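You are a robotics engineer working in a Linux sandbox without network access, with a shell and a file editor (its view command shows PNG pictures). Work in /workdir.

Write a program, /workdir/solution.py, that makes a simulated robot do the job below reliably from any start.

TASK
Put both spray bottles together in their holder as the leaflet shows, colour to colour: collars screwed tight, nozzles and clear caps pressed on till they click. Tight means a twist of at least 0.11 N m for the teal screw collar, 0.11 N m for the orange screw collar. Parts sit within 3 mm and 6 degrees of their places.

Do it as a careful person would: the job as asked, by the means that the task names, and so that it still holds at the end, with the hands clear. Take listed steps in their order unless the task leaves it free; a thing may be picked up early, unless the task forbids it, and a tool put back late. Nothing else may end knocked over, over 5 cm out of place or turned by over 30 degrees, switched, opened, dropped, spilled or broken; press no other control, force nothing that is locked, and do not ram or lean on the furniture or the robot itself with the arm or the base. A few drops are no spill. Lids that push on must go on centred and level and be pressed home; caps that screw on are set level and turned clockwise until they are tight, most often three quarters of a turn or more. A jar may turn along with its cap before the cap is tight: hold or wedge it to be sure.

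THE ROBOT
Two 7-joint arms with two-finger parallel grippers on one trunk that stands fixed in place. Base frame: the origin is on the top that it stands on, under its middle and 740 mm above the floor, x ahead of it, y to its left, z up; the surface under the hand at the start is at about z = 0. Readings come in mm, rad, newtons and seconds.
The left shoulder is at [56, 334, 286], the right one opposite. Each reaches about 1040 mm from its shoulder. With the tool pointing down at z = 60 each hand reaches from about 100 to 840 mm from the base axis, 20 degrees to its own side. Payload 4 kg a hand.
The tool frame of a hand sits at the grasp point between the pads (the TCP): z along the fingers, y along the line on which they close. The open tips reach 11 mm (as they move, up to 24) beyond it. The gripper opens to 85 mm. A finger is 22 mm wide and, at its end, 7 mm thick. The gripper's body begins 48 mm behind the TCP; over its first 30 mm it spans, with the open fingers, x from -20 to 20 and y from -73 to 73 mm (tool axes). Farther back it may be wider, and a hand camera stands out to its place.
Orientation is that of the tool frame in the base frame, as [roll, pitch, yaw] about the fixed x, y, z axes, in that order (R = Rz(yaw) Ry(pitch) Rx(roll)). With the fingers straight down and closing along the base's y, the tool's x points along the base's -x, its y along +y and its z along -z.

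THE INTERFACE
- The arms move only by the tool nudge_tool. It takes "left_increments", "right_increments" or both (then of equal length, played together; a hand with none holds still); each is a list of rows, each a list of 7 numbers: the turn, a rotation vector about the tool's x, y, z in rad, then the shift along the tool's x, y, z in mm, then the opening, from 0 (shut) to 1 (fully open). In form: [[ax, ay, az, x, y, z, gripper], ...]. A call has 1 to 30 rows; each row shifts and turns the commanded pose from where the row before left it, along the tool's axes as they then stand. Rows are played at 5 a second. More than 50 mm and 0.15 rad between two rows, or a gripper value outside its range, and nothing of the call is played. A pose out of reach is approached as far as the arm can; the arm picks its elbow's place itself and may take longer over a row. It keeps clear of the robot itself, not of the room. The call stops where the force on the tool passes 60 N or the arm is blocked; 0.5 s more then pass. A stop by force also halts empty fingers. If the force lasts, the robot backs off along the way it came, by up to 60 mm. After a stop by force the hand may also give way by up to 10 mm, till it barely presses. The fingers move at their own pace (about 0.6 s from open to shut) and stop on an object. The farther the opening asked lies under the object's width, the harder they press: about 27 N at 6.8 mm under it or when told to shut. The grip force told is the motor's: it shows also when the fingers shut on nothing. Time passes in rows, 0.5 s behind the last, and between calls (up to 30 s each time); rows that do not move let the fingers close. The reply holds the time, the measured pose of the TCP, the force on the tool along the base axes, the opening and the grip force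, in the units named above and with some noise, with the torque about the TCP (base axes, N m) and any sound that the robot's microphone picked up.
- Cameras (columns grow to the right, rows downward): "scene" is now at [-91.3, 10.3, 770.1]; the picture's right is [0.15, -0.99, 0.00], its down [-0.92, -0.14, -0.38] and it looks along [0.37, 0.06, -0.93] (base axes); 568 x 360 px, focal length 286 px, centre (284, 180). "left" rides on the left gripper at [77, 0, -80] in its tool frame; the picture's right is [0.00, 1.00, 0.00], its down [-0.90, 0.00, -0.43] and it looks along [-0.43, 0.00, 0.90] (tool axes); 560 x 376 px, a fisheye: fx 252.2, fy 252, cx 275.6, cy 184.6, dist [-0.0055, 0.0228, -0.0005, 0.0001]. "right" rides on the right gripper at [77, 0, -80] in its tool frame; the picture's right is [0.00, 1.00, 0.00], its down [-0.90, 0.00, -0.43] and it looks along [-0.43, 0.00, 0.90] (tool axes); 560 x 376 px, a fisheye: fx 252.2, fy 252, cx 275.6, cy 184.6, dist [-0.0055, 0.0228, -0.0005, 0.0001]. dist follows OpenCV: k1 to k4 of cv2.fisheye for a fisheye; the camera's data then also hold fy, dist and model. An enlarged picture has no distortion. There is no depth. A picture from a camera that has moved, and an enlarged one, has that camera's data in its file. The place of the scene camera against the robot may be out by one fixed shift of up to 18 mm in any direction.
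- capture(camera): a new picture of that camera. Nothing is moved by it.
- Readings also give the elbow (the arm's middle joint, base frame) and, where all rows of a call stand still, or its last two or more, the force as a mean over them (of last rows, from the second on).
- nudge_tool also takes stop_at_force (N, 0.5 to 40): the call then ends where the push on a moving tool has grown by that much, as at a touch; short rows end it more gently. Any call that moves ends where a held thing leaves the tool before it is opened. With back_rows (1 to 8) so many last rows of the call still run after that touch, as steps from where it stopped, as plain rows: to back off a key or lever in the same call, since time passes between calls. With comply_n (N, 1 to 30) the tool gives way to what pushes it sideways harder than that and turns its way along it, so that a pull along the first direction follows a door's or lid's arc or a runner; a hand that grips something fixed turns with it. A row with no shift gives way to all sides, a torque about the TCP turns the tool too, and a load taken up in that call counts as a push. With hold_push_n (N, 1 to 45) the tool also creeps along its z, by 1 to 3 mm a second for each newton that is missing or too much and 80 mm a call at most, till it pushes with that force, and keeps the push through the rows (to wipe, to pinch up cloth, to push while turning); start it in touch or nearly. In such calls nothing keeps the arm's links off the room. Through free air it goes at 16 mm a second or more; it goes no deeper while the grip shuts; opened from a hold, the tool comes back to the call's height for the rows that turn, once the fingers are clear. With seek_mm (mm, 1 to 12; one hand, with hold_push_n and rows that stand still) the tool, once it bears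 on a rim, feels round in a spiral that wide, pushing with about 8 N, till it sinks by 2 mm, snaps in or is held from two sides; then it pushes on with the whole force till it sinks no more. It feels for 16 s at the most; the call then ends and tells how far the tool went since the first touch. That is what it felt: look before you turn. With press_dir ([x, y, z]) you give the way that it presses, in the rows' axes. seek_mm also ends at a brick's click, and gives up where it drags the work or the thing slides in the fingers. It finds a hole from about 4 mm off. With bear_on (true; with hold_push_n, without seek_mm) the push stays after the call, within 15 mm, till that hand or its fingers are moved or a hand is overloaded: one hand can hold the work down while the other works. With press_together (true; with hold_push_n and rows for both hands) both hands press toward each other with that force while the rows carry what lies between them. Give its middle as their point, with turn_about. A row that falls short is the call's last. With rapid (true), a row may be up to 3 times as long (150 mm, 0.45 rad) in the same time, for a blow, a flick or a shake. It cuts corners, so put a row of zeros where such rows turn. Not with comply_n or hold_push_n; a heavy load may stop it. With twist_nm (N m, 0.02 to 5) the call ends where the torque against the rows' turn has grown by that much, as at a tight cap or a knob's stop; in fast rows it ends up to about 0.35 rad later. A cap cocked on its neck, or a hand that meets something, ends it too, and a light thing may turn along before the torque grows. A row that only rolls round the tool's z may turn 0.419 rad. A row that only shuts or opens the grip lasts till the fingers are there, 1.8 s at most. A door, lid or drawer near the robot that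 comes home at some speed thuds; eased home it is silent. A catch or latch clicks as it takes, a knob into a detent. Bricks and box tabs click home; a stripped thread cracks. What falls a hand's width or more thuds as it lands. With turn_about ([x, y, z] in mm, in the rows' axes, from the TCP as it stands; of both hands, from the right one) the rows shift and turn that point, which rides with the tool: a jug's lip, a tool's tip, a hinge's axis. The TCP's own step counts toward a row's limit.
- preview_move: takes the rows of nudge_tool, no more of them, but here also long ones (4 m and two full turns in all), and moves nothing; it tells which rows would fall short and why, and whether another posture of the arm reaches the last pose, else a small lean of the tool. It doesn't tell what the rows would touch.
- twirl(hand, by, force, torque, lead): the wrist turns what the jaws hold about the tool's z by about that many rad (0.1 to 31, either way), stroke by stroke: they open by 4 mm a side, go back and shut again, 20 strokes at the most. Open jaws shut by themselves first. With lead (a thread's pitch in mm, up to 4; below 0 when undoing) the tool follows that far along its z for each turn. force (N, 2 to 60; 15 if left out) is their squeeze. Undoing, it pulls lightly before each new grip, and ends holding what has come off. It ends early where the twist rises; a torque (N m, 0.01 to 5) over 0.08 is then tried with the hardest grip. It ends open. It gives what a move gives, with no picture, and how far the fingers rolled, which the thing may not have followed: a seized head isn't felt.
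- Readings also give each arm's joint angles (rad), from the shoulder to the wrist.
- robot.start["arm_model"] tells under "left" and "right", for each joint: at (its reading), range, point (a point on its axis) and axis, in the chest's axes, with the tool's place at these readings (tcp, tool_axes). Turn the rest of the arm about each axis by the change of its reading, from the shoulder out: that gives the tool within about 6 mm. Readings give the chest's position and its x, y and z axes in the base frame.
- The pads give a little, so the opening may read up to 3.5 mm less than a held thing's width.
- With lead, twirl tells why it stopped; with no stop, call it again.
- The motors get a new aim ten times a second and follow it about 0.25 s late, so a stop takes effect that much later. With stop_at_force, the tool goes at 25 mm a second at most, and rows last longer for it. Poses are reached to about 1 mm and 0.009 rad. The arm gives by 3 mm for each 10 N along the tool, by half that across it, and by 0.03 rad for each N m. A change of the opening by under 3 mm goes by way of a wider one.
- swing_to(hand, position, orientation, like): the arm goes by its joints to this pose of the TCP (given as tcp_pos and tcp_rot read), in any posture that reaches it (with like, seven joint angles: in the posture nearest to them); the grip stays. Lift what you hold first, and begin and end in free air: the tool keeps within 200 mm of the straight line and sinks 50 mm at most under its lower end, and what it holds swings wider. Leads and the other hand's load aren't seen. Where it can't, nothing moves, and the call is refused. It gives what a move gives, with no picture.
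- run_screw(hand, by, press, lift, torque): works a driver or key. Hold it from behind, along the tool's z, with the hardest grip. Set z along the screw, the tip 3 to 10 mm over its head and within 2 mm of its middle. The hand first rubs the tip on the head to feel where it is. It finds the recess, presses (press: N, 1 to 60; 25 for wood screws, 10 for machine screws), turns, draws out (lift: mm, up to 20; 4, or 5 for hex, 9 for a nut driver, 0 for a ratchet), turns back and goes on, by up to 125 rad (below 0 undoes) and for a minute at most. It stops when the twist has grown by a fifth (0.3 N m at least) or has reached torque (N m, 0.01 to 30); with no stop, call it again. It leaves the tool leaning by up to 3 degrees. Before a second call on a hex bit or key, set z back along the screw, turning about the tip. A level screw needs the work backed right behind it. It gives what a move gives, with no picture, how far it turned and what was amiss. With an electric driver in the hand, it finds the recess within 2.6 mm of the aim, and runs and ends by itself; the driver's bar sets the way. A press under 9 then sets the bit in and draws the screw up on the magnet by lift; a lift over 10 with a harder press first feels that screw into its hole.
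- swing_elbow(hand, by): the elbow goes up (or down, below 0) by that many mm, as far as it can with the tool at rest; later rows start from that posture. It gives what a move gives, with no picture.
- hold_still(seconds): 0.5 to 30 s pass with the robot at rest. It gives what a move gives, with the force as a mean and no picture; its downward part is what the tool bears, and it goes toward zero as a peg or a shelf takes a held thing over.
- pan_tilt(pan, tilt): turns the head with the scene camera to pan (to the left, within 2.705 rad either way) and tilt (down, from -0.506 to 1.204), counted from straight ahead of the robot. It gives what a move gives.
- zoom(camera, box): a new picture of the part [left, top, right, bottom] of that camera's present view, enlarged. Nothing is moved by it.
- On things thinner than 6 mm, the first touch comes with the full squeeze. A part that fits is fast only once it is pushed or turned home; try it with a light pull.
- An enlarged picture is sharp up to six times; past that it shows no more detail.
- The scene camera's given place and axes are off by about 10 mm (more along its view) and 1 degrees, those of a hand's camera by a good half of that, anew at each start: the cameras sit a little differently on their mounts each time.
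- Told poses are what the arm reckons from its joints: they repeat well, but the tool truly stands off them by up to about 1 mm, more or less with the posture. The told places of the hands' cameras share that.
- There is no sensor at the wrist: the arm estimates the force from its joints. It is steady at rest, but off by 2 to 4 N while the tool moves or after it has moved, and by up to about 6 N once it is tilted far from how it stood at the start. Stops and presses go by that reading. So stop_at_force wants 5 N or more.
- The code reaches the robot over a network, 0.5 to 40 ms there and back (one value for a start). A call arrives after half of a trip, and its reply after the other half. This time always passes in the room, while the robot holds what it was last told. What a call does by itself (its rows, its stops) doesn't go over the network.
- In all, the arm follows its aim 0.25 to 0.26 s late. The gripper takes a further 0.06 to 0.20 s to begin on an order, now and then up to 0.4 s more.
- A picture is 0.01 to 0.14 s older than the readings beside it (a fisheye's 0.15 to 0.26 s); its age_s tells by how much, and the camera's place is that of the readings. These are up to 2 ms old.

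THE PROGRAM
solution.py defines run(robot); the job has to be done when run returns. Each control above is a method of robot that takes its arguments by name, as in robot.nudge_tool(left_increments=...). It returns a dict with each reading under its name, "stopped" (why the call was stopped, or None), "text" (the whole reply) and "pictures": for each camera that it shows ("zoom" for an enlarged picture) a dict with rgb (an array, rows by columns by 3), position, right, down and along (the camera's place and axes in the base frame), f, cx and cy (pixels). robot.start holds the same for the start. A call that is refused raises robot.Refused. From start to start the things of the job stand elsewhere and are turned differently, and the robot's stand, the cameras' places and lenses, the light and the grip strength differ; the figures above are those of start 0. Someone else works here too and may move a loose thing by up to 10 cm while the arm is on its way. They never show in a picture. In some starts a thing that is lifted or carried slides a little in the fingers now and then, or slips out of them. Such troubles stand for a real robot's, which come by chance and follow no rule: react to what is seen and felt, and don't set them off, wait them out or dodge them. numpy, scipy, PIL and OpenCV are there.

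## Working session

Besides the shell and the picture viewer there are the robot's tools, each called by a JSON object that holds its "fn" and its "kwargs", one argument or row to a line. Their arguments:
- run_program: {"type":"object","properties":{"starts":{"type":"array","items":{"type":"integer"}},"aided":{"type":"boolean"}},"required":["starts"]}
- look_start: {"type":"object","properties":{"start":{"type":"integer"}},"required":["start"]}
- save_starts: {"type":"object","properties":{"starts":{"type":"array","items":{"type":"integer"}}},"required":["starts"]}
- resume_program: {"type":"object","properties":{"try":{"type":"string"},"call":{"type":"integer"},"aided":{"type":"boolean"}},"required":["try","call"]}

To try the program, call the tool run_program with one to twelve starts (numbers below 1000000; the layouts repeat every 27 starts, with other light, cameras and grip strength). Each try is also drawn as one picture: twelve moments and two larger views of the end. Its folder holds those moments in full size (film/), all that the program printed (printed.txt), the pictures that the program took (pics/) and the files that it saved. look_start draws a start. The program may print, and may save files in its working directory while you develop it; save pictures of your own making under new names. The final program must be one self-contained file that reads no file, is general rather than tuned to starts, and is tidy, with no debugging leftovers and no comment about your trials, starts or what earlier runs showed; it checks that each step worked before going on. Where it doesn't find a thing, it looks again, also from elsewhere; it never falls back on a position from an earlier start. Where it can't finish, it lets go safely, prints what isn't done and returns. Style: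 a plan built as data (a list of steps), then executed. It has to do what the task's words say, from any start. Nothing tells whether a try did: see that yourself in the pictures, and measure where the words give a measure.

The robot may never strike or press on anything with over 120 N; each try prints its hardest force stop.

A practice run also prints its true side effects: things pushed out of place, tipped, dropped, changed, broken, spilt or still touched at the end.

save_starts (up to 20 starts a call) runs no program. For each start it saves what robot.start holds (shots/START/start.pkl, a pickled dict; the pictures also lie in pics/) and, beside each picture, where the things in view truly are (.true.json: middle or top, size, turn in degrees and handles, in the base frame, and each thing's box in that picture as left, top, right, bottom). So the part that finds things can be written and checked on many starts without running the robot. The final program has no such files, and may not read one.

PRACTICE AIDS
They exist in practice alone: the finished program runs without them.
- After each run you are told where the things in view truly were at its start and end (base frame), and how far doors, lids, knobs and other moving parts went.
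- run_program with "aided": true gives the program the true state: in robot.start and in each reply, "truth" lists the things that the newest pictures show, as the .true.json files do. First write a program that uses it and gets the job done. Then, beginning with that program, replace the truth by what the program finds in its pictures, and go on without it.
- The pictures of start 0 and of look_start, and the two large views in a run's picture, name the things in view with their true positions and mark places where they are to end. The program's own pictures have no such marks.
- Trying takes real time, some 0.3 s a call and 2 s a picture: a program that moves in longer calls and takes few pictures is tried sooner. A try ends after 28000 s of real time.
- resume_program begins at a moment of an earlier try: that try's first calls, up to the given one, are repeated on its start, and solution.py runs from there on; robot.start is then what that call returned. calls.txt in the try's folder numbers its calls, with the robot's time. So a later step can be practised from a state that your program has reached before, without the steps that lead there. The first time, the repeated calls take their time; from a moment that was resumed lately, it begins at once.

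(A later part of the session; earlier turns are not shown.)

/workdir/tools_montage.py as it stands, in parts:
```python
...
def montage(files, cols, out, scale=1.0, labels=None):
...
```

{"fn": "run_program", "kwargs": {
  "starts": [0,7,10,23],
  "aided": true
}}

```text
start 0: the program ran to its end; ended at 127 s after 112 calls; force stops 0; side effects: none; picture: runs/014_start0/film.png
truly, at the start (base frame, mm): teal spray bottle middle [151.0, -36.0, 17.0], turned 97.0 degrees; pump with dip tube middle [365.0, -155.0, 68.0], turned -90.0 degrees; orange spray bottle middle [347.0, 405.0, 58.0], turned 104.0 degrees; pump with dip tube middle [365.0, 345.0, 68.0], turned -90.0 degrees; teal screw collar middle [376.0, -13.0, 20.0], turned 79.0 degrees; black spray nozzle middle [282.0, -327.0, 7.0], turned 129.0 degrees; clear dust cap middle [276.0, -195.0, 24.0], turned -80.0 degrees; orange screw collar middle [463.0, -16.0, 20.0], turned 148.0 degrees; black spray nozzle middle [418.0, 129.0, 16.0], turned -48.0 degrees; clear dust cap middle [211.0, 96.0, 24.0], turned 6.0 degrees; spray bottle leaflet middle [651.0, 17.0, 133.0], turned -93.0 degrees; spray project board middle [365.0, 95.0, 51.0], turned -90.0 degrees; bottle holder middle [290.0, 95.0, 23.0], turned -90.0 degrees; orange sock middle [579.0, 562.0, 4.0], its own corners (two of the hem, then the upper outer ends) [[437.0, 599.0, 5.0], [571.0, 497.0, 5.0], [731.0, 569.0, 6.0], [704.0, 620.0, 7.0]], the middle of its top edge [550.0, 567.0, 1.0], 100% lying open
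truly, at the end (base frame, mm): teal spray bottle middle [151.0, -36.0, 17.0], turned 97.0 degrees; pump with dip tube middle [365.0, -155.0, 68.0], turned -90.0 degrees; orange spray bottle middle [347.0, 405.0, 58.0], turned 104.0 degrees; pump with dip tube middle [365.0, 345.0, 68.0], turned -90.0 degrees; teal screw collar middle [376.0, -13.0, 20.0], turned 79.0 degrees; black spray nozzle middle [282.0, -327.0, 7.0], turned 129.0 degrees; clear dust cap middle [276.0, -195.0, 24.0], turned -80.0 degrees; orange screw collar middle [463.0, -16.0, 20.0], turned 148.0 degrees; black spray nozzle middle [418.0, 129.0, 16.0], turned -48.0 degrees; clear dust cap middle [211.0, 96.0, 24.0], turned 6.0 degrees; bottle holder middle [290.0, 95.0, 23.0], turned -90.0 degrees; spray project board middle [365.0, 95.0, 51.0], turned -90.0 degrees; teal tea towel middle [306.0, 607.0, 9.0], its own corners [[204.0, 729.0, 1.0], [216.0, 485.0, 1.0], [396.0, 482.0, 2.0], [406.0, 727.0, 1.0]], 53% lying open
t7.7 swing left err [0.2 0.2 0.3] q [-0.07  0.04 -0.17  1.77  0.01  1.33  0.08] elbow [78.1, 337.1, 706.0] real 7.1 []
t15.0 swing right err [-0.1  0.3  0. ] q [ 0.1   0.04  0.01  1.78 -0.    1.32  0.09] elbow [76.9, -334.1, 706.2] real 7.2 []
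t40.0 left grip 0.300 w 25.9 gf 0.0 F [0.3, 1.3, -0.1] pos [326.4, 58.1, 180.0] []
#30 t45.7 left at [ 290.8 -252.1  211.5] err [ 8.8 74.9 -8.5] F [0.3, 0.1, -1.2] Tz -0.04 w 85.2 ['left hand out of reach, approached as far as the arm can: row 8 (row 8: the arm would meet the other arm; short by 33.0 mm and 0.087 rad)']
#33 t46.5 left at [ 291.7 -252.1  211.9] err [ 9.7 74.9 71.9] F [0.2, -0.1, -1.2] Tz -0.02 w 85.2 ['left hand out of reach, approached as far as the arm can: row 1 (row 1: the arm would meet the other arm; short by 13.0 mm and 0.122 rad)']
#35 t47.2 left at [ 291.8 -252.1  211.9] err [ 9.8 74.9 11.9] F [0.2, -0.4, -1.2] Tz -0.02 w 85.2 ['left hand out of reach, approached as far as the arm can: row 1 (row 1: the arm would meet the other arm; short by 38.0 mm and 0.0 rad)']
#82 t97.4 right at [311.3 135.7 181. ] err [-3.61 -5.32  0.23] F [-0.8, -1.2, 0.3] Tz -0.18 w 85.2 ['right hand out of reach, approached as far as the arm can: row 5 (row 5: the arm would meet the other arm; short by 7.0 mm and 0.052 rad)']
t98.8 right grip 0.300 w 25.7 gf 0.0 F [-0.4, 0.1, 0.5] pos [311.4, 135.6, 180.5] []

start 7: the program crashed; ended at 43 s after 33 calls; force stops 0; side effects: none; picture: runs/014_start7/film.png
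truly, at the start (base frame, mm): teal spray bottle middle [447.0, -10.0, 58.0], turned 166.0 degrees; pump with dip tube middle [365.0, -255.0, 68.0], turned -90.0 degrees; orange spray bottle middle [408.0, 71.0, 58.0], turned 174.0 degrees; pump with dip tube middle [365.0, 245.0, 68.0], turned -90.0 degrees; teal screw collar middle [444.0, -119.0, 20.0], turned -135.0 degrees; black spray nozzle middle [286.0, -376.0, 7.0], turned -4.0 degrees; clear dust cap middle [316.0, -132.0, 24.0], turned 44.0 degrees; orange screw collar middle [424.0, -446.0, 11.0], turned 135.0 degrees; black spray nozzle middle [415.0, 273.0, 16.0], turned -99.0 degrees; clear dust cap middle [400.0, 339.0, 24.0], turned 134.0 degrees; spray project board middle [365.0, -5.0, 51.0], turned -90.0 degrees; bottle holder middle [290.0, -5.0, 23.0], turned -90.0 degrees; spray bottle leaflet middle [667.0, 33.0, 133.0], turned -91.0 degrees; teal tea towel middle [306.0, 507.0, 9.0], its own corners [[204.0, 629.0, 1.0], [216.0, 385.0, 1.0], [396.0, 382.0, 2.0], [406.0, 627.0, 1.0]], 53% lying open; orange sock middle [579.0, 462.0, 4.0], its own corners (two of the hem, then the upper outer ends) [[438.0, 499.0, 5.0], [571.0, 397.0, 5.0], [731.0, 469.0, 6.0], [704.0, 520.0, 7.0]], the middle of its top edge [550.0, 467.0, 1.0], 100% lying open
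truly, at the end (base frame, mm): teal spray bottle middle [447.0, -10.0, 58.0], turned 166.0 degrees; pump with dip tube middle [365.0, -255.0, 68.0], turned -90.0 degrees; orange spray bottle middle [408.0, 71.0, 58.0], turned 174.0 degrees; pump with dip tube middle [365.0, 245.0, 68.0], turned -90.0 degrees; teal screw collar middle [444.0, -119.0, 20.0], turned -135.0 degrees; black spray nozzle middle [286.0, -376.0, 7.0], turned -4.0 degrees; clear dust cap middle [316.0, -132.0, 24.0], turned 44.0 degrees; orange screw collar middle [424.0, -446.0, 11.0], turned 135.0 degrees; black spray nozzle middle [415.0, 273.0, 16.0], turned -99.0 degrees; clear dust cap middle [400.0, 339.0, 24.0], turned 134.0 degrees; bottle holder middle [290.0, -5.0, 23.0], turned -90.0 degrees; spray project board middle [365.0, -5.0, 51.0], turned -90.0 degrees; spray bottle leaflet middle [667.0, 33.0, 133.0], turned -91.0 degrees
t7.0 swing left err [-0.3 -0.4  0. ] q [-0.06  0.05 -0.16  1.77  0.01  1.33  0.07] elbow [78.0, 336.9, 706.2] real 6.3 []
t14.5 swing right err [-0.2  0.2 -0.2] q [-0.05  0.04 -0.15  1.77  0.01  1.33  0.07] elbow [78.0, -336.0, 706.0] real 7.5 []
t40.4 left grip 0.300 w 26.0 gf 0.0 F [-0.8, 2.3, 0.1] pos [319.7, -47.7, 180.0] []
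#31 t42.6 left at [ 308.8 -160.1  192.2] err [ 22.8 215.9 -27.8] F [-1.0, 8.2, -1.9] Tz 0.37 w 84.8 ['left hand out of reach, approached as far as the arm can: row 3 (row 3: the arm would meet the other arm; short by 27.0 mm and 0.07 rad)']
Traceback (most recent call last):
  File "solution.py", line 98, in run
    go(h,np.r_[c[:2],220],-35); g.zoom_at(h,c,120); a=g.log[-1]; r=g.zoom_at(h,c,65 if tall else 35); b=g.log[-1]
                                                                   ~~~~~~~~~^^^^^^^^^^^^^^^^^^^^^^^^
  File "solution.py", line 56, in zoom_at
    r=s.call('zoom',camera=h,box=[float(x) for x in (max(0,u-a),max(0,v-a),min(560,u+a),min(376,v+a))])
  File "solution.py", line 13, in call
    s.n+=1; t=time.time(); r=getattr(s.robot,name)(**k)
                             ~~~~~~~~~~~~~~~~~~~~~^^^^^
Refused: -51.54447382026366 is not a number from 0 to 376

start 10: the program ran to its end; ended at 122 s after 113 calls; force stops 0; side effects: none; picture: runs/014_start10/film.png
truly, at the start (base frame, mm): teal spray bottle middle [349.0, -7.0, 58.0], turned 122.0 degrees; pump with dip tube middle [315.0, -155.0, 68.0], turned -90.0 degrees; orange spray bottle middle [302.0, 399.0, 58.0], turned 31.0 degrees; pump with dip tube middle [315.0, 345.0, 68.0], turned -90.0 degrees; teal screw collar middle [126.0, -19.0, 11.0], turned -70.0 degrees; black spray nozzle middle [337.0, 172.0, 16.0], turned -68.0 degrees; clear dust cap middle [379.0, -109.0, 24.0], turned 14.0 degrees; orange screw collar middle [406.0, 34.0, 20.0], turned 148.0 degrees; black spray nozzle middle [268.0, 478.0, 7.0], turned 153.0 degrees; clear dust cap middle [133.0, 281.0, 13.0], turned -91.0 degrees; orange sock middle [529.0, 562.0, 4.0], its own corners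 (two of the hem, then the upper outer ends) [[388.0, 599.0, 5.0], [521.0, 496.0, 5.0], [681.0, 569.0, 6.0], [654.0, 619.0, 7.0]], the middle of its top edge [501.0, 567.0, 1.0], 100% lying open; spray project board middle [315.0, 95.0, 51.0], turned -90.0 degrees; spray bottle leaflet middle [599.0, 110.0, 133.0], turned -90.0 degrees; bottle holder middle [240.0, 95.0, 23.0], turned -90.0 degrees; orange sock middle [529.0, 650.0, 4.0], its own corners (two of the hem, then the upper outer ends) [[388.0, 687.0, 5.0], [521.0, 584.0, 5.0], [681.0, 657.0, 6.0], [654.0, 707.0, 7.0]], the middle of its top edge [501.0, 655.0, 1.0], 100% lying open; teal tea towel middle [257.0, 607.0, 9.0], its own corners [[155.0, 729.0, 1.0], [166.0, 485.0, 1.0], [346.0, 482.0, 2.0], [357.0, 727.0, 1.0]], 53% lying open
truly, at the end (base frame, mm): teal spray bottle middle [349.0, -7.0, 58.0], turned 122.0 degrees; orange spray bottle middle [302.0, 399.0, 58.0], turned 31.0 degrees; pump with dip tube middle [315.0, 345.0, 68.0], turned -90.0 degrees; teal screw collar middle [126.0, -19.0, 11.0], turned -70.0 degrees; black spray nozzle middle [337.0, 172.0, 16.0], turned -68.0 degrees; clear dust cap middle [379.0, -109.0, 24.0], turned 14.0 degrees; orange screw collar middle [406.0, 34.0, 20.0], turned 148.0 degrees; black spray nozzle middle [268.0, 478.0, 7.0], turned 153.0 degrees; clear dust cap middle [133.0, 281.0, 13.0], turned -91.0 degrees; bottle holder middle [240.0, 95.0, 23.0], turned -90.0 degrees; spray project board middle [315.0, 95.0, 51.0], turned -90.0 degrees; teal tea towel middle [257.0, 607.0, 9.0], its own corners [[155.0, 729.0, 1.0], [166.0, 485.0, 1.0], [346.0, 482.0, 2.0], [357.0, 727.0, 1.0]], 53% lying open; spray bottle leaflet middle [599.0, 110.0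, 133.0], turned -90.0 degrees; orange sock middle [529.0, 562.0, 4.0], its own corners (two of the hem, then the upper outer ends) [[388.0, 599.0, 5.0], [521.0, 496.0, 5.0], [681.0, 569.0, 6.0], [654.0, 619.0, 7.0]], the middle of its top edge [501.0, 567.0, 1.0], 100% lying open
7 rad)']
#97 t111.5 right at [291.4 327.8 212.7] err [-23.6 -17.2  37.7] F [0.4, -0.9, 0.1] Tz -0.07 w 85.2 ['right hand out of reach, approached as far as the arm can: row 2 (row 2: the arm would meet the other arm; short by 6.0 mm and 0.122 rad)']
#99 t112.3 right at [291.3 327.8 213. ] err [-23.7 -17.2  13. ] F [0.6, -0.7, 0.7] Tz -0.07 w 85.2 ['right hand out of reach, approached as far as the arm can: row 1 (row 1: joint 4 at its end (1 is at the shoulder); short by 32.0 mm and 0.0 rad)']
#100 t113.7 right at [290.8 329.7 212.8] err [-11.2 -69.3  -7.2] F [-0.3, 0.2, -0.7] Tz -0.03 w 85.2 ['right hand out of reach, approached as far as the arm can: row 1 (row 1: joint 4 at its end (1 is at the shoulder); short by 35.0 mm and 0.07 rad)']
#103 t114.9 right at [290.8 332.7 210.1] err [-11.2 -66.3  35.1] F [-0.6, -0.9, 0.0] Tz 0.08 w 85.2 ['right hand out of reach, approached as far as the arm can: row 1 (row 1: joint 4 at its end (1 is at the shoulder); short by 6.0 mm and 0.07 rad)']
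#105 t116.2 right at [290.9 334.  208.4] err [-11.1 -65.    8.4] F [0.9, -0.3, 0.3] Tz 0.03 w 85.2 ['right hand out of reach, approached as far as the arm can: row 1 (row 1: joint 4 at its end (1 is at the shoulder); short by 32.0 mm and 0.0 rad)']
#106 t117.5 right at [289.4 336.  208.8] err [  21.4 -142.   -11.2] F [0.4, -0.6, 0.3] Tz -0.05 w 85.2 ['right hand out of reach, approached as far as the arm can: row 1 (row 1: joint 4 at its end (1 is at the shoulder); short by 35.0 mm and 0.035 rad)']
#109 t118.5 right at [288.6 338.6 206.3] err [  20.6 -139.4   66.3] F [-0.2, -1.4, -0.5] Tz -0.01 w 85.2 ['right hand out of reach, approached as far as the arm can: row 1 (row 1: joint 4 at its end (1 is at the shoulder); short by 17.0 mm and 0.105 rad)']
#111 t119.8 right at [288.  340.4 206.4] err [  20.  -137.6    6.4] F [0.1, -0.5, 0.5] Tz 0.0 w 85.2 ['right hand out of reach, approached as far as the arm can: row 1 (row 1: joint 4 at its end (1 is at the shoulder); short by 33.0 mm and 0.0 rad)']
#112 t121.1 right at [291.3 326.3 208.9] err [-72.7 306.1 -54.3] F [0.5, 0.0, -0.2] Tz 0.08 w 85.2 ['right hand out of reach, approached as far as the arm can: row 1 (row 1: the arm would meet the other arm; short by 23.0 mm and 0.017 rad)']
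#113 t121.8 right at [291.4 326.3 208.5] err [ -88.6  626.3 -111.5] F [0.6, -0.7, 0.1] Tz 0.04 w 85.2 ['right hand out of reach, approached as far as the arm can: row 1 (row 1: the arm would meet the other arm; short by 38.0 mm and 0.035 rad)']

start 23: the program ran to its end; ended at 131 s after 113 calls; force stops 0; side effects: none; picture: runs/014_start23/film.png
truly, at the start (base frame, mm): teal spray bottle middle [438.0, -75.0, 58.0], turned -40.0 degrees; pump with dip tube middle [365.0, -205.0, 68.0], turned -90.0 degrees; orange spray bottle middle [396.0, 255.0, 58.0], turned 174.0 degrees; pump with dip tube middle [365.0, 295.0, 68.0], turned -90.0 degrees; teal screw collar middle [201.0, 141.0, 17.0], turned -140.0 degrees; black spray nozzle middle [347.0, -19.0, 16.0], turned -80.0 degrees; clear dust cap middle [382.0, -246.0, 24.0], turned -11.0 degrees; orange screw collar middle [195.0, 59.0, 15.0], turned -177.0 degrees; black spray nozzle middle [257.0, 300.0, 16.0], turned 103.0 degrees; clear dust cap middle [306.0, 252.0, 24.0], turned -114.0 degrees; orange sock middle [579.0, 512.0, 4.0], its own corners (two of the hem, then the upper outer ends) [[438.0, 549.0, 5.0], [571.0, 446.0, 5.0], [731.0, 519.0, 6.0], [704.0, 569.0, 7.0]], the middle of its top edge [551.0, 517.0, 1.0], 100% lying open; bottle holder middle [290.0, 45.0, 23.0], turned -90.0 degrees; spray project board middle [365.0, 45.0, 51.0], turned -90.0 degrees; spray bottle leaflet middle [653.0, -1.0, 133.0], turned -94.0 degrees; orange sock middle [579.0, 600.0, 4.0], its own corners (two of the hem, then the upper outer ends) [[438.0, 637.0, 5.0], [571.0, 534.0, 5.0], [731.0, 607.0, 6.0], [704.0, 657.0, 7.0]], the middle of its top edge [551.0, 605.0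, 1.0], 100% lying open; teal tea towel middle [307.0, 557.0, 9.0], its own corners [[205.0, 679.0, 1.0], [216.0, 435.0, 1.0], [396.0, 432.0, 2.0], [407.0, 677.0, 1.0]], 53% lying open
truly, at the end (base frame, mm): teal spray bottle middle [438.0, -75.0, 58.0], turned -40.0 degrees; pump with dip tube middle [365.0, -205.0, 68.0], turned -90.0 degrees; orange spray bottle middle [396.0, 255.0, 58.0], turned 174.0 degrees; pump with dip tube middle [365.0, 295.0, 68.0], turned -90.0 degrees; teal screw collar middle [201.0, 141.0, 17.0], turned -140.0 degrees; black spray nozzle middle [347.0, -19.0, 16.0], turned -80.0 degrees; clear dust cap middle [382.0, -246.0, 24.0], turned -11.0 degrees; orange screw collar middle [195.0, 59.0, 15.0], turned -177.0 degrees; black spray nozzle middle [257.0, 300.0, 16.0], turned 103.0 degrees; clear dust cap middle [306.0, 252.0, 24.0], turned -114.0 degrees; bottle holder middle [290.0, 45.0, 23.0], turned -90.0 degrees; spray project board middle [365.0, 45.0, 51.0], turned -90.0 degrees; teal tea towel middle [307.0, 557.0, 9.0], its own corners [[205.0, 679.0, 1.0], [216.0, 435.0, 1.0], [396.0, 432.0, 2.0], [407.0, 677.0, 1.0]], 53% lying open; orange sock middle [579.0, 512.0, 4.0], its own corners (two of the hem, then the upper outer ends) [[438.0, 549.0, 5.0], [571.0, 446.0, 5.0], [731.0, 519.0, 6.0], [704.0, 569.0, 7.0]], the middle of its top edge [551.0, 517.0, 1.0], 100% lying open
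t8.9 swing left err [ 0.7 -0.3  0. ] q [ 0.19  0.04  0.11  1.78 -0.    1.33  0.09] elbow [78.1, 331.8, 705.9] real 7.6 []
t16.1 swing right err [ 0.3 -0.2  0.3] q [ 0.19  0.04  0.1   1.78 -0.01  1.33  0.09] elbow [77.9, -332.0, 706.1] real 7.0 []
t42.0 left grip 0.300 w 25.6 gf 0.1 F [-0.4, 0.0, -0.5] pos [323.1, 4.1, 180.2] []
t84.1 right grip 0.300 w 25.9 gf 0.1 F [-0.5, -1.7, -0.6] pos [317.5, 90.1, 180.7] []
```

```bash
cd /workdir; ls -d runs/* | tail -4; for d in $(ls -d runs/* | tail -4); do stat -c '%y' $d/printed.txt $d/data.pkl; done; df -h . | tail -1
```

```text
runs/014_start0
runs/014_start10
runs/014_start23
runs/014_start7
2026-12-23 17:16:15.888047285 +0000
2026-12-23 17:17:00.491725451 +0000
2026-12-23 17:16:59.176369339 +0000
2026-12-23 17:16:59.203725389 +0000
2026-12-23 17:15:47.999721985 +0000
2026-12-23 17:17:04.803725657 +0000
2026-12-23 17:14:40.260945459 +0000
/dev/vda        252G  1.8G   80G   3% /stat: cannot statx 'runs/014_start7/data.pkl': No such file or directory
```

```bash
cd /workdir; ls; ls dev runs; cat dev/lib0.py; cat dev/kin0.py; cat dev/e7.py
```

```text
dev
last.sh
pics
runs
shots
solution.py
start0
tmp
tools_montage.py
tools_truth.py
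dev:
e1.py
e2.py
e3.py
e4.py
e5.py
e6.py
e7.py
kin0.py
lib0.py

runs:
003_start0
004_start1
005_start1
006_start1
007_start1
008_start1
009_start1
010_start1
011_start1
012_start1
013_start1
014_start0
014_start10
014_start23
014_start7
import numpy as np, cv2, time, pickle
from scipy.spatial.transform import Rotation as Rot
np.set_printoptions(precision=2, suppress=True, linewidth=160)
def down(yaw, pitch=0.0):
    """yaw (deg): direction of tool x (camera side); pitch: turn about tool y"""
    return (Rot.from_euler('z',yaw,degrees=True)*Rot.from_euler('x',180,degrees=True)*Rot.from_euler('y',pitch,degrees=True)).as_matrix()
class Rig:
    def __init__(s, robot):
        s.robot=robot; s.r=robot.start if 'left_tcp_pos' in robot.start else robot.hold_still(seconds=0.5); s.grip={h:min(1,s.r[h+'_width']/85) for h in('left','right')}; s.log=[]; s.verbose=False; s.n=0; s.cmd={h:s.pose(h) for h in('left','right')}
    def pose(s,h):
        return np.array(s.r[h+'_tcp_pos'],float), Rot.from_euler('xyz',s.r[h+'_tcp_rot']).as_matrix()
    def call(s,name,**k):
        s.n+=1; t=time.time(); r=getattr(s.robot,name)(**k)
        if 'left_tcp_pos' in r: s.r=r
        s.dt=time.time()-t
        return r
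    def rows(s,p0,R0,p1,R1,g,step=40,turn=0.14):
        w=Rot.from_matrix(R0.T@R1).as_rotvec()
        n=max(1,int(np.ceil(max(np.linalg.norm(p1-p0)/step,np.linalg.norm(w)/turn))))
        out=[];R=R0
        for i in range(n):
            out.append([*(w/n),*(R.T@(p1-p0)/n),g]); R=R@Rot.from_rotvec(w/n).as_matrix()
        return [[float(x) for x in r] for r in out]
    def move(s,h,p=None,R=None,g=None,step=40,turn=0.14,still=0,**k):
        p0,R0=s.cmd[h]
        p=p0 if p is None else np.array(p,float); R=R0 if R is None else R
        if g is not None: s.grip[h]=g
        rows=s.rows(p0,R0,p,R,s.grip[h],step,turn)+[[0,0,0,0,0,0,s.grip[h]]]*still
        for i in range(0,len(rows),30):
            r=s.call('nudge_tool',**{h+'_increments':rows[i:i+30]},**k)
            if r['stopped']: break
        p1,R1=s.pose(h)
        s.cmd[h]=(p1,R1) if r['stopped'] or 'out of reach' in r['text'] or 'hold_push_n' in k else (p,R)
        if k or s.extra(r) or s.verbose: print(f"#{s.n} t{r['time_s']} {h} at {p1} err {p1-p} F {r[h+'_wrist_force']} Tz {r[h+'_wrist_torque'][2]} w {r[h+'_width']}", s.extra(r))
        return r
    def swing(s,h,p,R,like=None):
        k={} if like is None else {'like':like}
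        try: r=s.call('swing_to',hand=h,position=[float(x) for x in p],orientation=[float(x) for x in Rot.from_matrix(R).as_euler('xyz')],**k)
        except s.robot.Refused as e: print('REFUSED',e); return None
        s.cmd[h]=(np.array(p,float),R); print(f"t{r['time_s']} swing {h} err {s.pose(h)[0]-p} q {np.array(r[h+'_joint angles'])} elbow {r[h+'_elbow']} real {s.dt:.1f}",s.extra(r)); return r
    def extra(s,r):
        return [l[:260] for l in r['text'].split('\n') if not l.startswith(('time_s','left_','right_','chest','head pan','left joints','right joints'))]
    def setgrip(s,h,g):
        s.grip[h]=g
        r=s.call('nudge_tool',**{h+'_increments':[[0,0,0,0,0,0,g]]})
        print(f"t{r['time_s']} {h} grip {g:.3f} w {r[h+'_width']} gf {r[h+'_grip_force']} F {r[h+'_wrist_force']} pos {r[h+'_tcp_pos']}", s.extra(r))
        return r
    def cam(s,h):
        p,R=s.pose(h)
        A=np.array([[0,1,0],[-0.9024,0,-0.4309],[-0.4309,0,0.9024]]).T
        return p+R@np.array([77,0,-80.]), R@A
    def zoom_at(s,h,P,half):
        c,C=s.cam(h); d=C.T@(np.array(P,float)-c)
        th=np.arctan2(np.hypot(d[0],d[1]),d[2]); k=252*th*(1-0.0055*th**2+0.0228*th**4)/max(np.hypot(d[0],d[1]),1e-9)
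        u,v=275.6+k*d[0],184.6+k*d[1]; a=252*half/np.linalg.norm(d)
        r=s.call('zoom',camera=h,box=[float(x) for x in (max(0,u-a),max(0,v-a),min(560,u+a),min(376,v+a))])
        z=r['pictures']['zoom']
        s.log.append((h,s.pose(h),z)); return r
    def shot(s,h):
        r=s.call('capture',camera=h); s.log.append((h,s.pose(h) if h!='scene' else None,r['pictures'][h])); return r
def show(r,*names):
    for t in r.get('truth',[]):
        if any(n in t['name'] for n in names): print('   TRUTH',*[v for k,v in t.items() if k not in('size','box')])
class Kin:
    def __init__(s, start, hand):
        m=start['arm_model'][hand]; s.q0=np.array(m['at']); s.lim=np.array(m['range'])
        C=np.array(start['chest axes']).T; c=np.array(start['chest position'])
        s.pt=np.array(m['point'])@C.T+c; s.ax=np.array(m['axis'])@C.T; s.ax/=np.linalg.norm(s.ax,axis=1)[:,None]
        s.tcp=C@np.array(m['tcp'])+c; s.R=Rot.from_matrix(C@np.array(m['tool_axes']).T).as_matrix()
    def fk(s,q):
        R=np.eye(3); t=np.zeros(3); P=[];A=[]
        Rs=Rot.from_rotvec(s.ax*(q-s.q0)[:,None]).as_matrix()
        for i in range(7):
            P.append(R@s.pt[i]+t); A.append(R@s.ax[i])
            t=t+R@(s.pt[i]-Rs[i]@s.pt[i]); R=R@Rs[i]
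        return R@s.tcp+t, R@s.R, np.array(P), np.array(A)
    def ik(s,p,R,q,pull=None):
        q=np.array(q,float)
        for it in range(80):
            p1,R1,P,A=s.fk(q)
            e=np.r_[(p-p1)/300,Rot.from_matrix(R@R1.T).as_rotvec()]
            J=np.c_[np.cross(A,p1-P)/300,A].T
            Ji=J.T@np.linalg.inv(J@J.T+1e-4*np.eye(6)); dq=Ji@e
            if pull is not None and it<50: dq+=(np.eye(7)-Ji@J)@pull(q,P,A)
            dq*=min(1,0.3/max(np.abs(dq).max(),1e-9)); q=np.clip(q+dq,s.lim[:,0],s.lim[:,1])
            if np.abs(e).max()<1e-4 and (pull is None or it>=50): return q
        return None
def elbow_up(q,P,A):
    g=np.zeros(7); g[:3]=np.cross(A[:3],P[3]-P[:3])[:,2]/420; return 0.8*g
def run(robot):
    g=Rig(robot); T={}
    def note(r):
        for t in r.get('truth',[]): T[(t['name'],tuple(t['centre']))]=t
    note(robot.start)
    base={'left':np.array([60,330.]),'right':np.array([60,-330.])}
    home={'left':([380,300,320],-10),'right':([380,-300,320],10)}
    for h in base: g.swing(h,home[h][0],down(home[h][1]),[0,0.1,0,1.8,0,1.2,0])
    g.call('pan_tilt',pan=0,tilt=1.13); r=g.shot('scene'); note(r); p=r['pictures']['scene']
    def px(P):
        d=np.array(P)-p['position']; return p['cx']+p['f']*d@p['right']/(d@p['along']), p['cy']+p['f']*d@p['down']/(d@p['along'])
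    data={'survey':[],'rings':[],'parts':[],'scene':p}
    for x0,x1 in ((50,310),(290,550)):
        for y0,y1 in ((-560,-150),(-170,240),(220,630)):
            uv=np.array([px([x,y,10]) for x in (x0,x1) for y in (y0,y1)])
            r=g.call('zoom',camera='scene',box=[float(v) for v in (*np.maximum(uv.min(0),0),*np.minimum(uv.max(0),[568,360]))]); note(r); data['survey'].append(r['pictures']['zoom'])
    data['truth0']=list(T.values())
    H=np.array([t for t in T.values() if 'holder' in t['name']][0]['centre'])
    yawnow={h:home[h][1] for h in base}
    def go(h,P,rel,pitch=0):
        az=np.degrees(np.arctan2(*(np.array(P[:2])-base[h])[::-1])); y=az+rel
        if abs(y-yawnow[h])>150: g.move(h,(g.cmd[h][0]+P)/2,down((y+yawnow[h])/2))
        g.move(h,P,down(y,pitch),still=1,step=48); yawnow[h]=y
    for h in base:
        for rel,z,pitch in ((-110,165,0),(-35,165,0),(35,165,0),(110,165,0),(60,300,0),(-60,300,0),(0,190,20),(0,190,-20)):
            az=np.degrees(np.arctan2(*(H[:2]-base[h])[::-1])); R=down(az+rel,pitch)
            go(h,np.r_[H[:2],37]-R[:,2]*(z-37),rel,pitch); g.zoom_at(h,[*H[:2],37],85); data['rings'].append(g.log[-1])
        g.setgrip(h,0.3); g.move(h,None,None,still=2); g.zoom_at(h,g.pose(h)[0]+g.pose(h)[1][:,2]*12,30); data['rings'].append(g.log[-1]+(g.r[h+'_width'],)); g.grip[h]=1
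        for t in sorted(data['truth0'],key=lambda t:t['centre'][1]):
            if not any(k in t['name'] for k in ('spray bottle','collar','nozzle','cap','pump')) or 'leaflet' in t['name']: continue
            c=np.array(t['centre']); own='left' if c[1]>H[1] else 'right'
            if np.linalg.norm(c[:2]-base[own])<260: own='left' if own=='right' else 'right'
            if own!=h: continue
            tall=t['size'][2]>90; top=c+[0,0,35 if tall and not t['tilt'] else 0]
            go(h,np.r_[c[:2],220],-35); g.zoom_at(h,c,120); a=g.log[-1]; r=g.zoom_at(h,c,65 if tall else 35); b=g.log[-1]
            go(h,np.r_[c[:2],175 if tall else 140],35); r=g.zoom_at(h,top,60 if tall and t['tilt'] else 30)
            data['parts'].append((t,a,b,g.log[-1],r['truth']))
            g.move(h,np.r_[c[:2],200])
        g.move(h,(g.cmd[h][0]+home[h][0])/2+[30,0,0],down((yawnow[h]+home[h][1])/2)); g.move(h,home[h][0],down(home[h][1]))
    pickle.dump(data,open('data.pkl','wb'))
```

```bash
cd /workdir; cat tools_truth.py tools_montage.py last.sh; python -c "
import pickle,numpy as np
d=pickle.load(open('runs/014_start10/data.pkl','rb'))
print(d.keys())
for t in d['truth0']: print(t)
print({k:(v if k!='rgb' else v.shape) for k,v in d['survey'][0].items()})
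print(len(d['rings']),len(d['parts']))
"
```

```text
import json,glob
def truth(s):
    T={}
    for c in ('scene','right','left'):
        for t in json.load(open(f'/workdir/shots/{s}/pics/000_{c}.true.json'))['things']:
            T[(t['name'],tuple(t['centre']))]=t
    return list(T.values())
import sys, cv2, numpy as np
def montage(files, cols, out, scale=1.0, labels=None):
    ims=[cv2.imread(f) if isinstance(f,str) else f for f in files]
    h=max(i.shape[0] for i in ims); w=max(i.shape[1] for i in ims)
    rows=(len(ims)+cols-1)//cols
    M=np.zeros((rows*h,cols*w,3),np.uint8)
    for k,i in enumerate(ims):
        i=i.copy()
        if labels: cv2.putText(i,str(labels[k]),(4,16),0,0.55,(0,255,255),1,cv2.LINE_AA)
        M[(k//cols)*h:(k//cols)*h+i.shape[0],(k%cols)*w:(k%cols)*w+i.shape[1]]=i
    if scale!=1: M=cv2.resize(M,None,fx=scale,fy=scale,interpolation=cv2.INTER_CUBIC if scale>1 else cv2.INTER_AREA)
    cv2.imwrite(out,M)
if __name__=='__main__':
    out=sys.argv[1]; cols=int(sys.argv[2]); sc=float(sys.argv[3]); f=sys.argv[4:]
    montage(f,cols,out,sc,[x.split('/')[-1][:-4] for x in f])
#!/bin/bash
d=$(ls -d /workdir/runs/* | tail -1); echo $d; cut -c1-${1:-400} $d/printed.txt
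dict_keys(['survey', 'rings', 'parts', 'scene', 'truth0'])
{'name': 'teal spray bottle', 'centre': [349.0, -7.0, 58.0], 'size': [34.0, 34.0, 98.0], 'yaw': 122.0, 'tilt': 0, 'foot_top_z': [9.0, 107.0]}
{'name': 'pump with dip tube', 'centre': [315.0, -155.0, 68.0], 'size': [18.0, 18.0, 110.0], 'yaw': -90.0, 'tilt': 0, 'foot_top_z': [13.0, 123.0]}
{'name': 'orange spray bottle', 'centre': [302.0, 399.0, 58.0], 'size': [34.0, 34.0, 98.0], 'yaw': 31.0, 'tilt': 0, 'foot_top_z': [9.0, 107.0]}
{'name': 'pump with dip tube', 'centre': [315.0, 345.0, 68.0], 'size': [18.0, 18.0, 110.0], 'yaw': -90.0, 'tilt': 0, 'foot_top_z': [13.0, 123.0]}
{'name': 'teal screw collar', 'centre': [126.0, -19.0, 11.0], 'size': [28.0, 28.0, 22.0], 'yaw': -70.0, 'tilt': 0, 'foot_top_z': [0.0, 22.0]}
{'name': 'black spray nozzle', 'centre': [337.0, 172.0, 16.0], 'size': [15.0, 15.0, 13.0], 'yaw': -68.0, 'tilt': 0, 'foot_top_z': [9.0, 22.0]}
{'name': 'clear dust cap', 'centre': [379.0, -109.0, 24.0], 'size': [25.0, 25.0, 30.0], 'yaw': 14.0, 'tilt': 0, 'foot_top_z': [9.0, 39.0]}
{'name': 'orange screw collar', 'centre': [406.0, 34.0, 20.0], 'size': [28.0, 28.0, 22.0], 'yaw': 148.0, 'tilt': 0, 'foot_top_z': [9.0, 31.0]}
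{'name': 'black spray nozzle', 'centre': [268.0, 478.0, 7.0], 'size': [15.0, 15.0, 13.0], 'yaw': 153.0, 'tilt': 180, 'foot_top_z': [0.0, 13.0]}
{'name': 'clear dust cap', 'centre': [133.0, 281.0, 13.0], 'size': [25.0, 25.0, 30.0], 'yaw': -91.0, 'tilt': 90, 'foot_top_z': [-2.0, 27.0]}
{'name': 'orange sock', 'centre': [529.0, 562.0, 4.0], 'corners': [[390.0, 603.0, 5.0], [401.0, 557.0, 5.0], [681.0, 569.0, 6.0], [654.0, 619.0, 7.0]], 'top_z': 12.0, 'own_corners': [[388.0, 599.0, 5.0], [521.0, 496.0, 5.0], [681.0, 569.0, 6.0], [654.0, 619.0, 7.0]], 'lies_open': 1.0, 'neck': [501.0, 567.0, 1.0]}
{'name': 'spray project board', 'centre': [315.0, 95.0, 51.0], 'size': [720.0, 310.0, 101.0], 'yaw': -90.0, 'tilt': 0, 'foot_top_z': [0.0, 101.0]}
{'name': 'spray bottle leaflet', 'centre': [599.0, 110.0, 133.0], 'size': [420.0, 193.0, 265.0], 'yaw': -90.0, 'tilt': 0, 'foot_top_z': [0.0, 265.0]}
{'name': 'bottle holder', 'centre': [240.0, 95.0, 23.0], 'size': [170.0, 64.0, 28.0], 'yaw': -90.0, 'tilt': 0, 'foot_top_z': [9.0, 37.0]}
{'name': 'orange sock', 'centre': [529.0, 650.0, 4.0], 'corners': [[390.0, 691.0, 5.0], [401.0, 645.0, 5.0], [681.0, 657.0, 6.0], [654.0, 707.0, 7.0]], 'top_z': 12.0, 'own_corners': [[388.0, 687.0, 5.0], [521.0, 584.0, 5.0], [681.0, 657.0, 6.0], [654.0, 707.0, 7.0]], 'lies_open': 1.0, 'neck': [501.0, 655.0, 1.0]}
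{'name': 'teal tea towel', 'centre': [257.0, 607.0, 9.0], 'corners': [[155.0, 729.0, 1.0], [166.0, 485.0, 1.0], [346.0, 482.0, 2.0], [357.0, 727.0, 1.0]], 'top_z': 33.0, 'own_corners': [[155.0, 729.0, 1.0], [166.0, 485.0, 1.0], [346.0, 482.0, 2.0], [357.0, 727.0, 1.0]], 'lies_open': 0.53}
{'position': array([-84.7,  -0. , 774.3]), 'right': array([-0.0012, -1.    ,  0.    ]), 'down': array([-0.9037,  0.0011, -0.4282]), 'along': array([ 4.282e-01, -5.000e-04, -9.037e-01]), 'f': 989.8, 'cx': -172.3, 'cy': 61.6, 'age_s': 0.039, 'rgb': (360, 568, 3)}
18 10
```

View /workdir/start0/pics/000_scene.png

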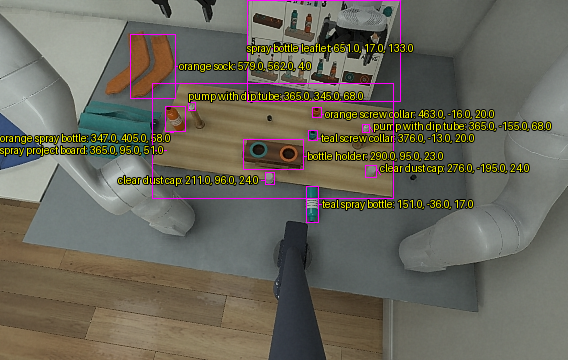

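```bash
cd /workdir; python -c "
import pickle,numpy as np,cv2
from tools_montage import montage
d=pickle.load(open('runs/014_start10/data.pkl','rb'))
s=d['survey']
montage([s[i]['rgb'][:,:,::-1].copy() for i in (5,4,3,2,1,0)],3,'tmp/a.png')
montage([r[2]['rgb'][:,:,::-1].copy() for r in d['rings'][:9]],3,'tmp/b.png',0.8)
"
```

```text
(no output)
```

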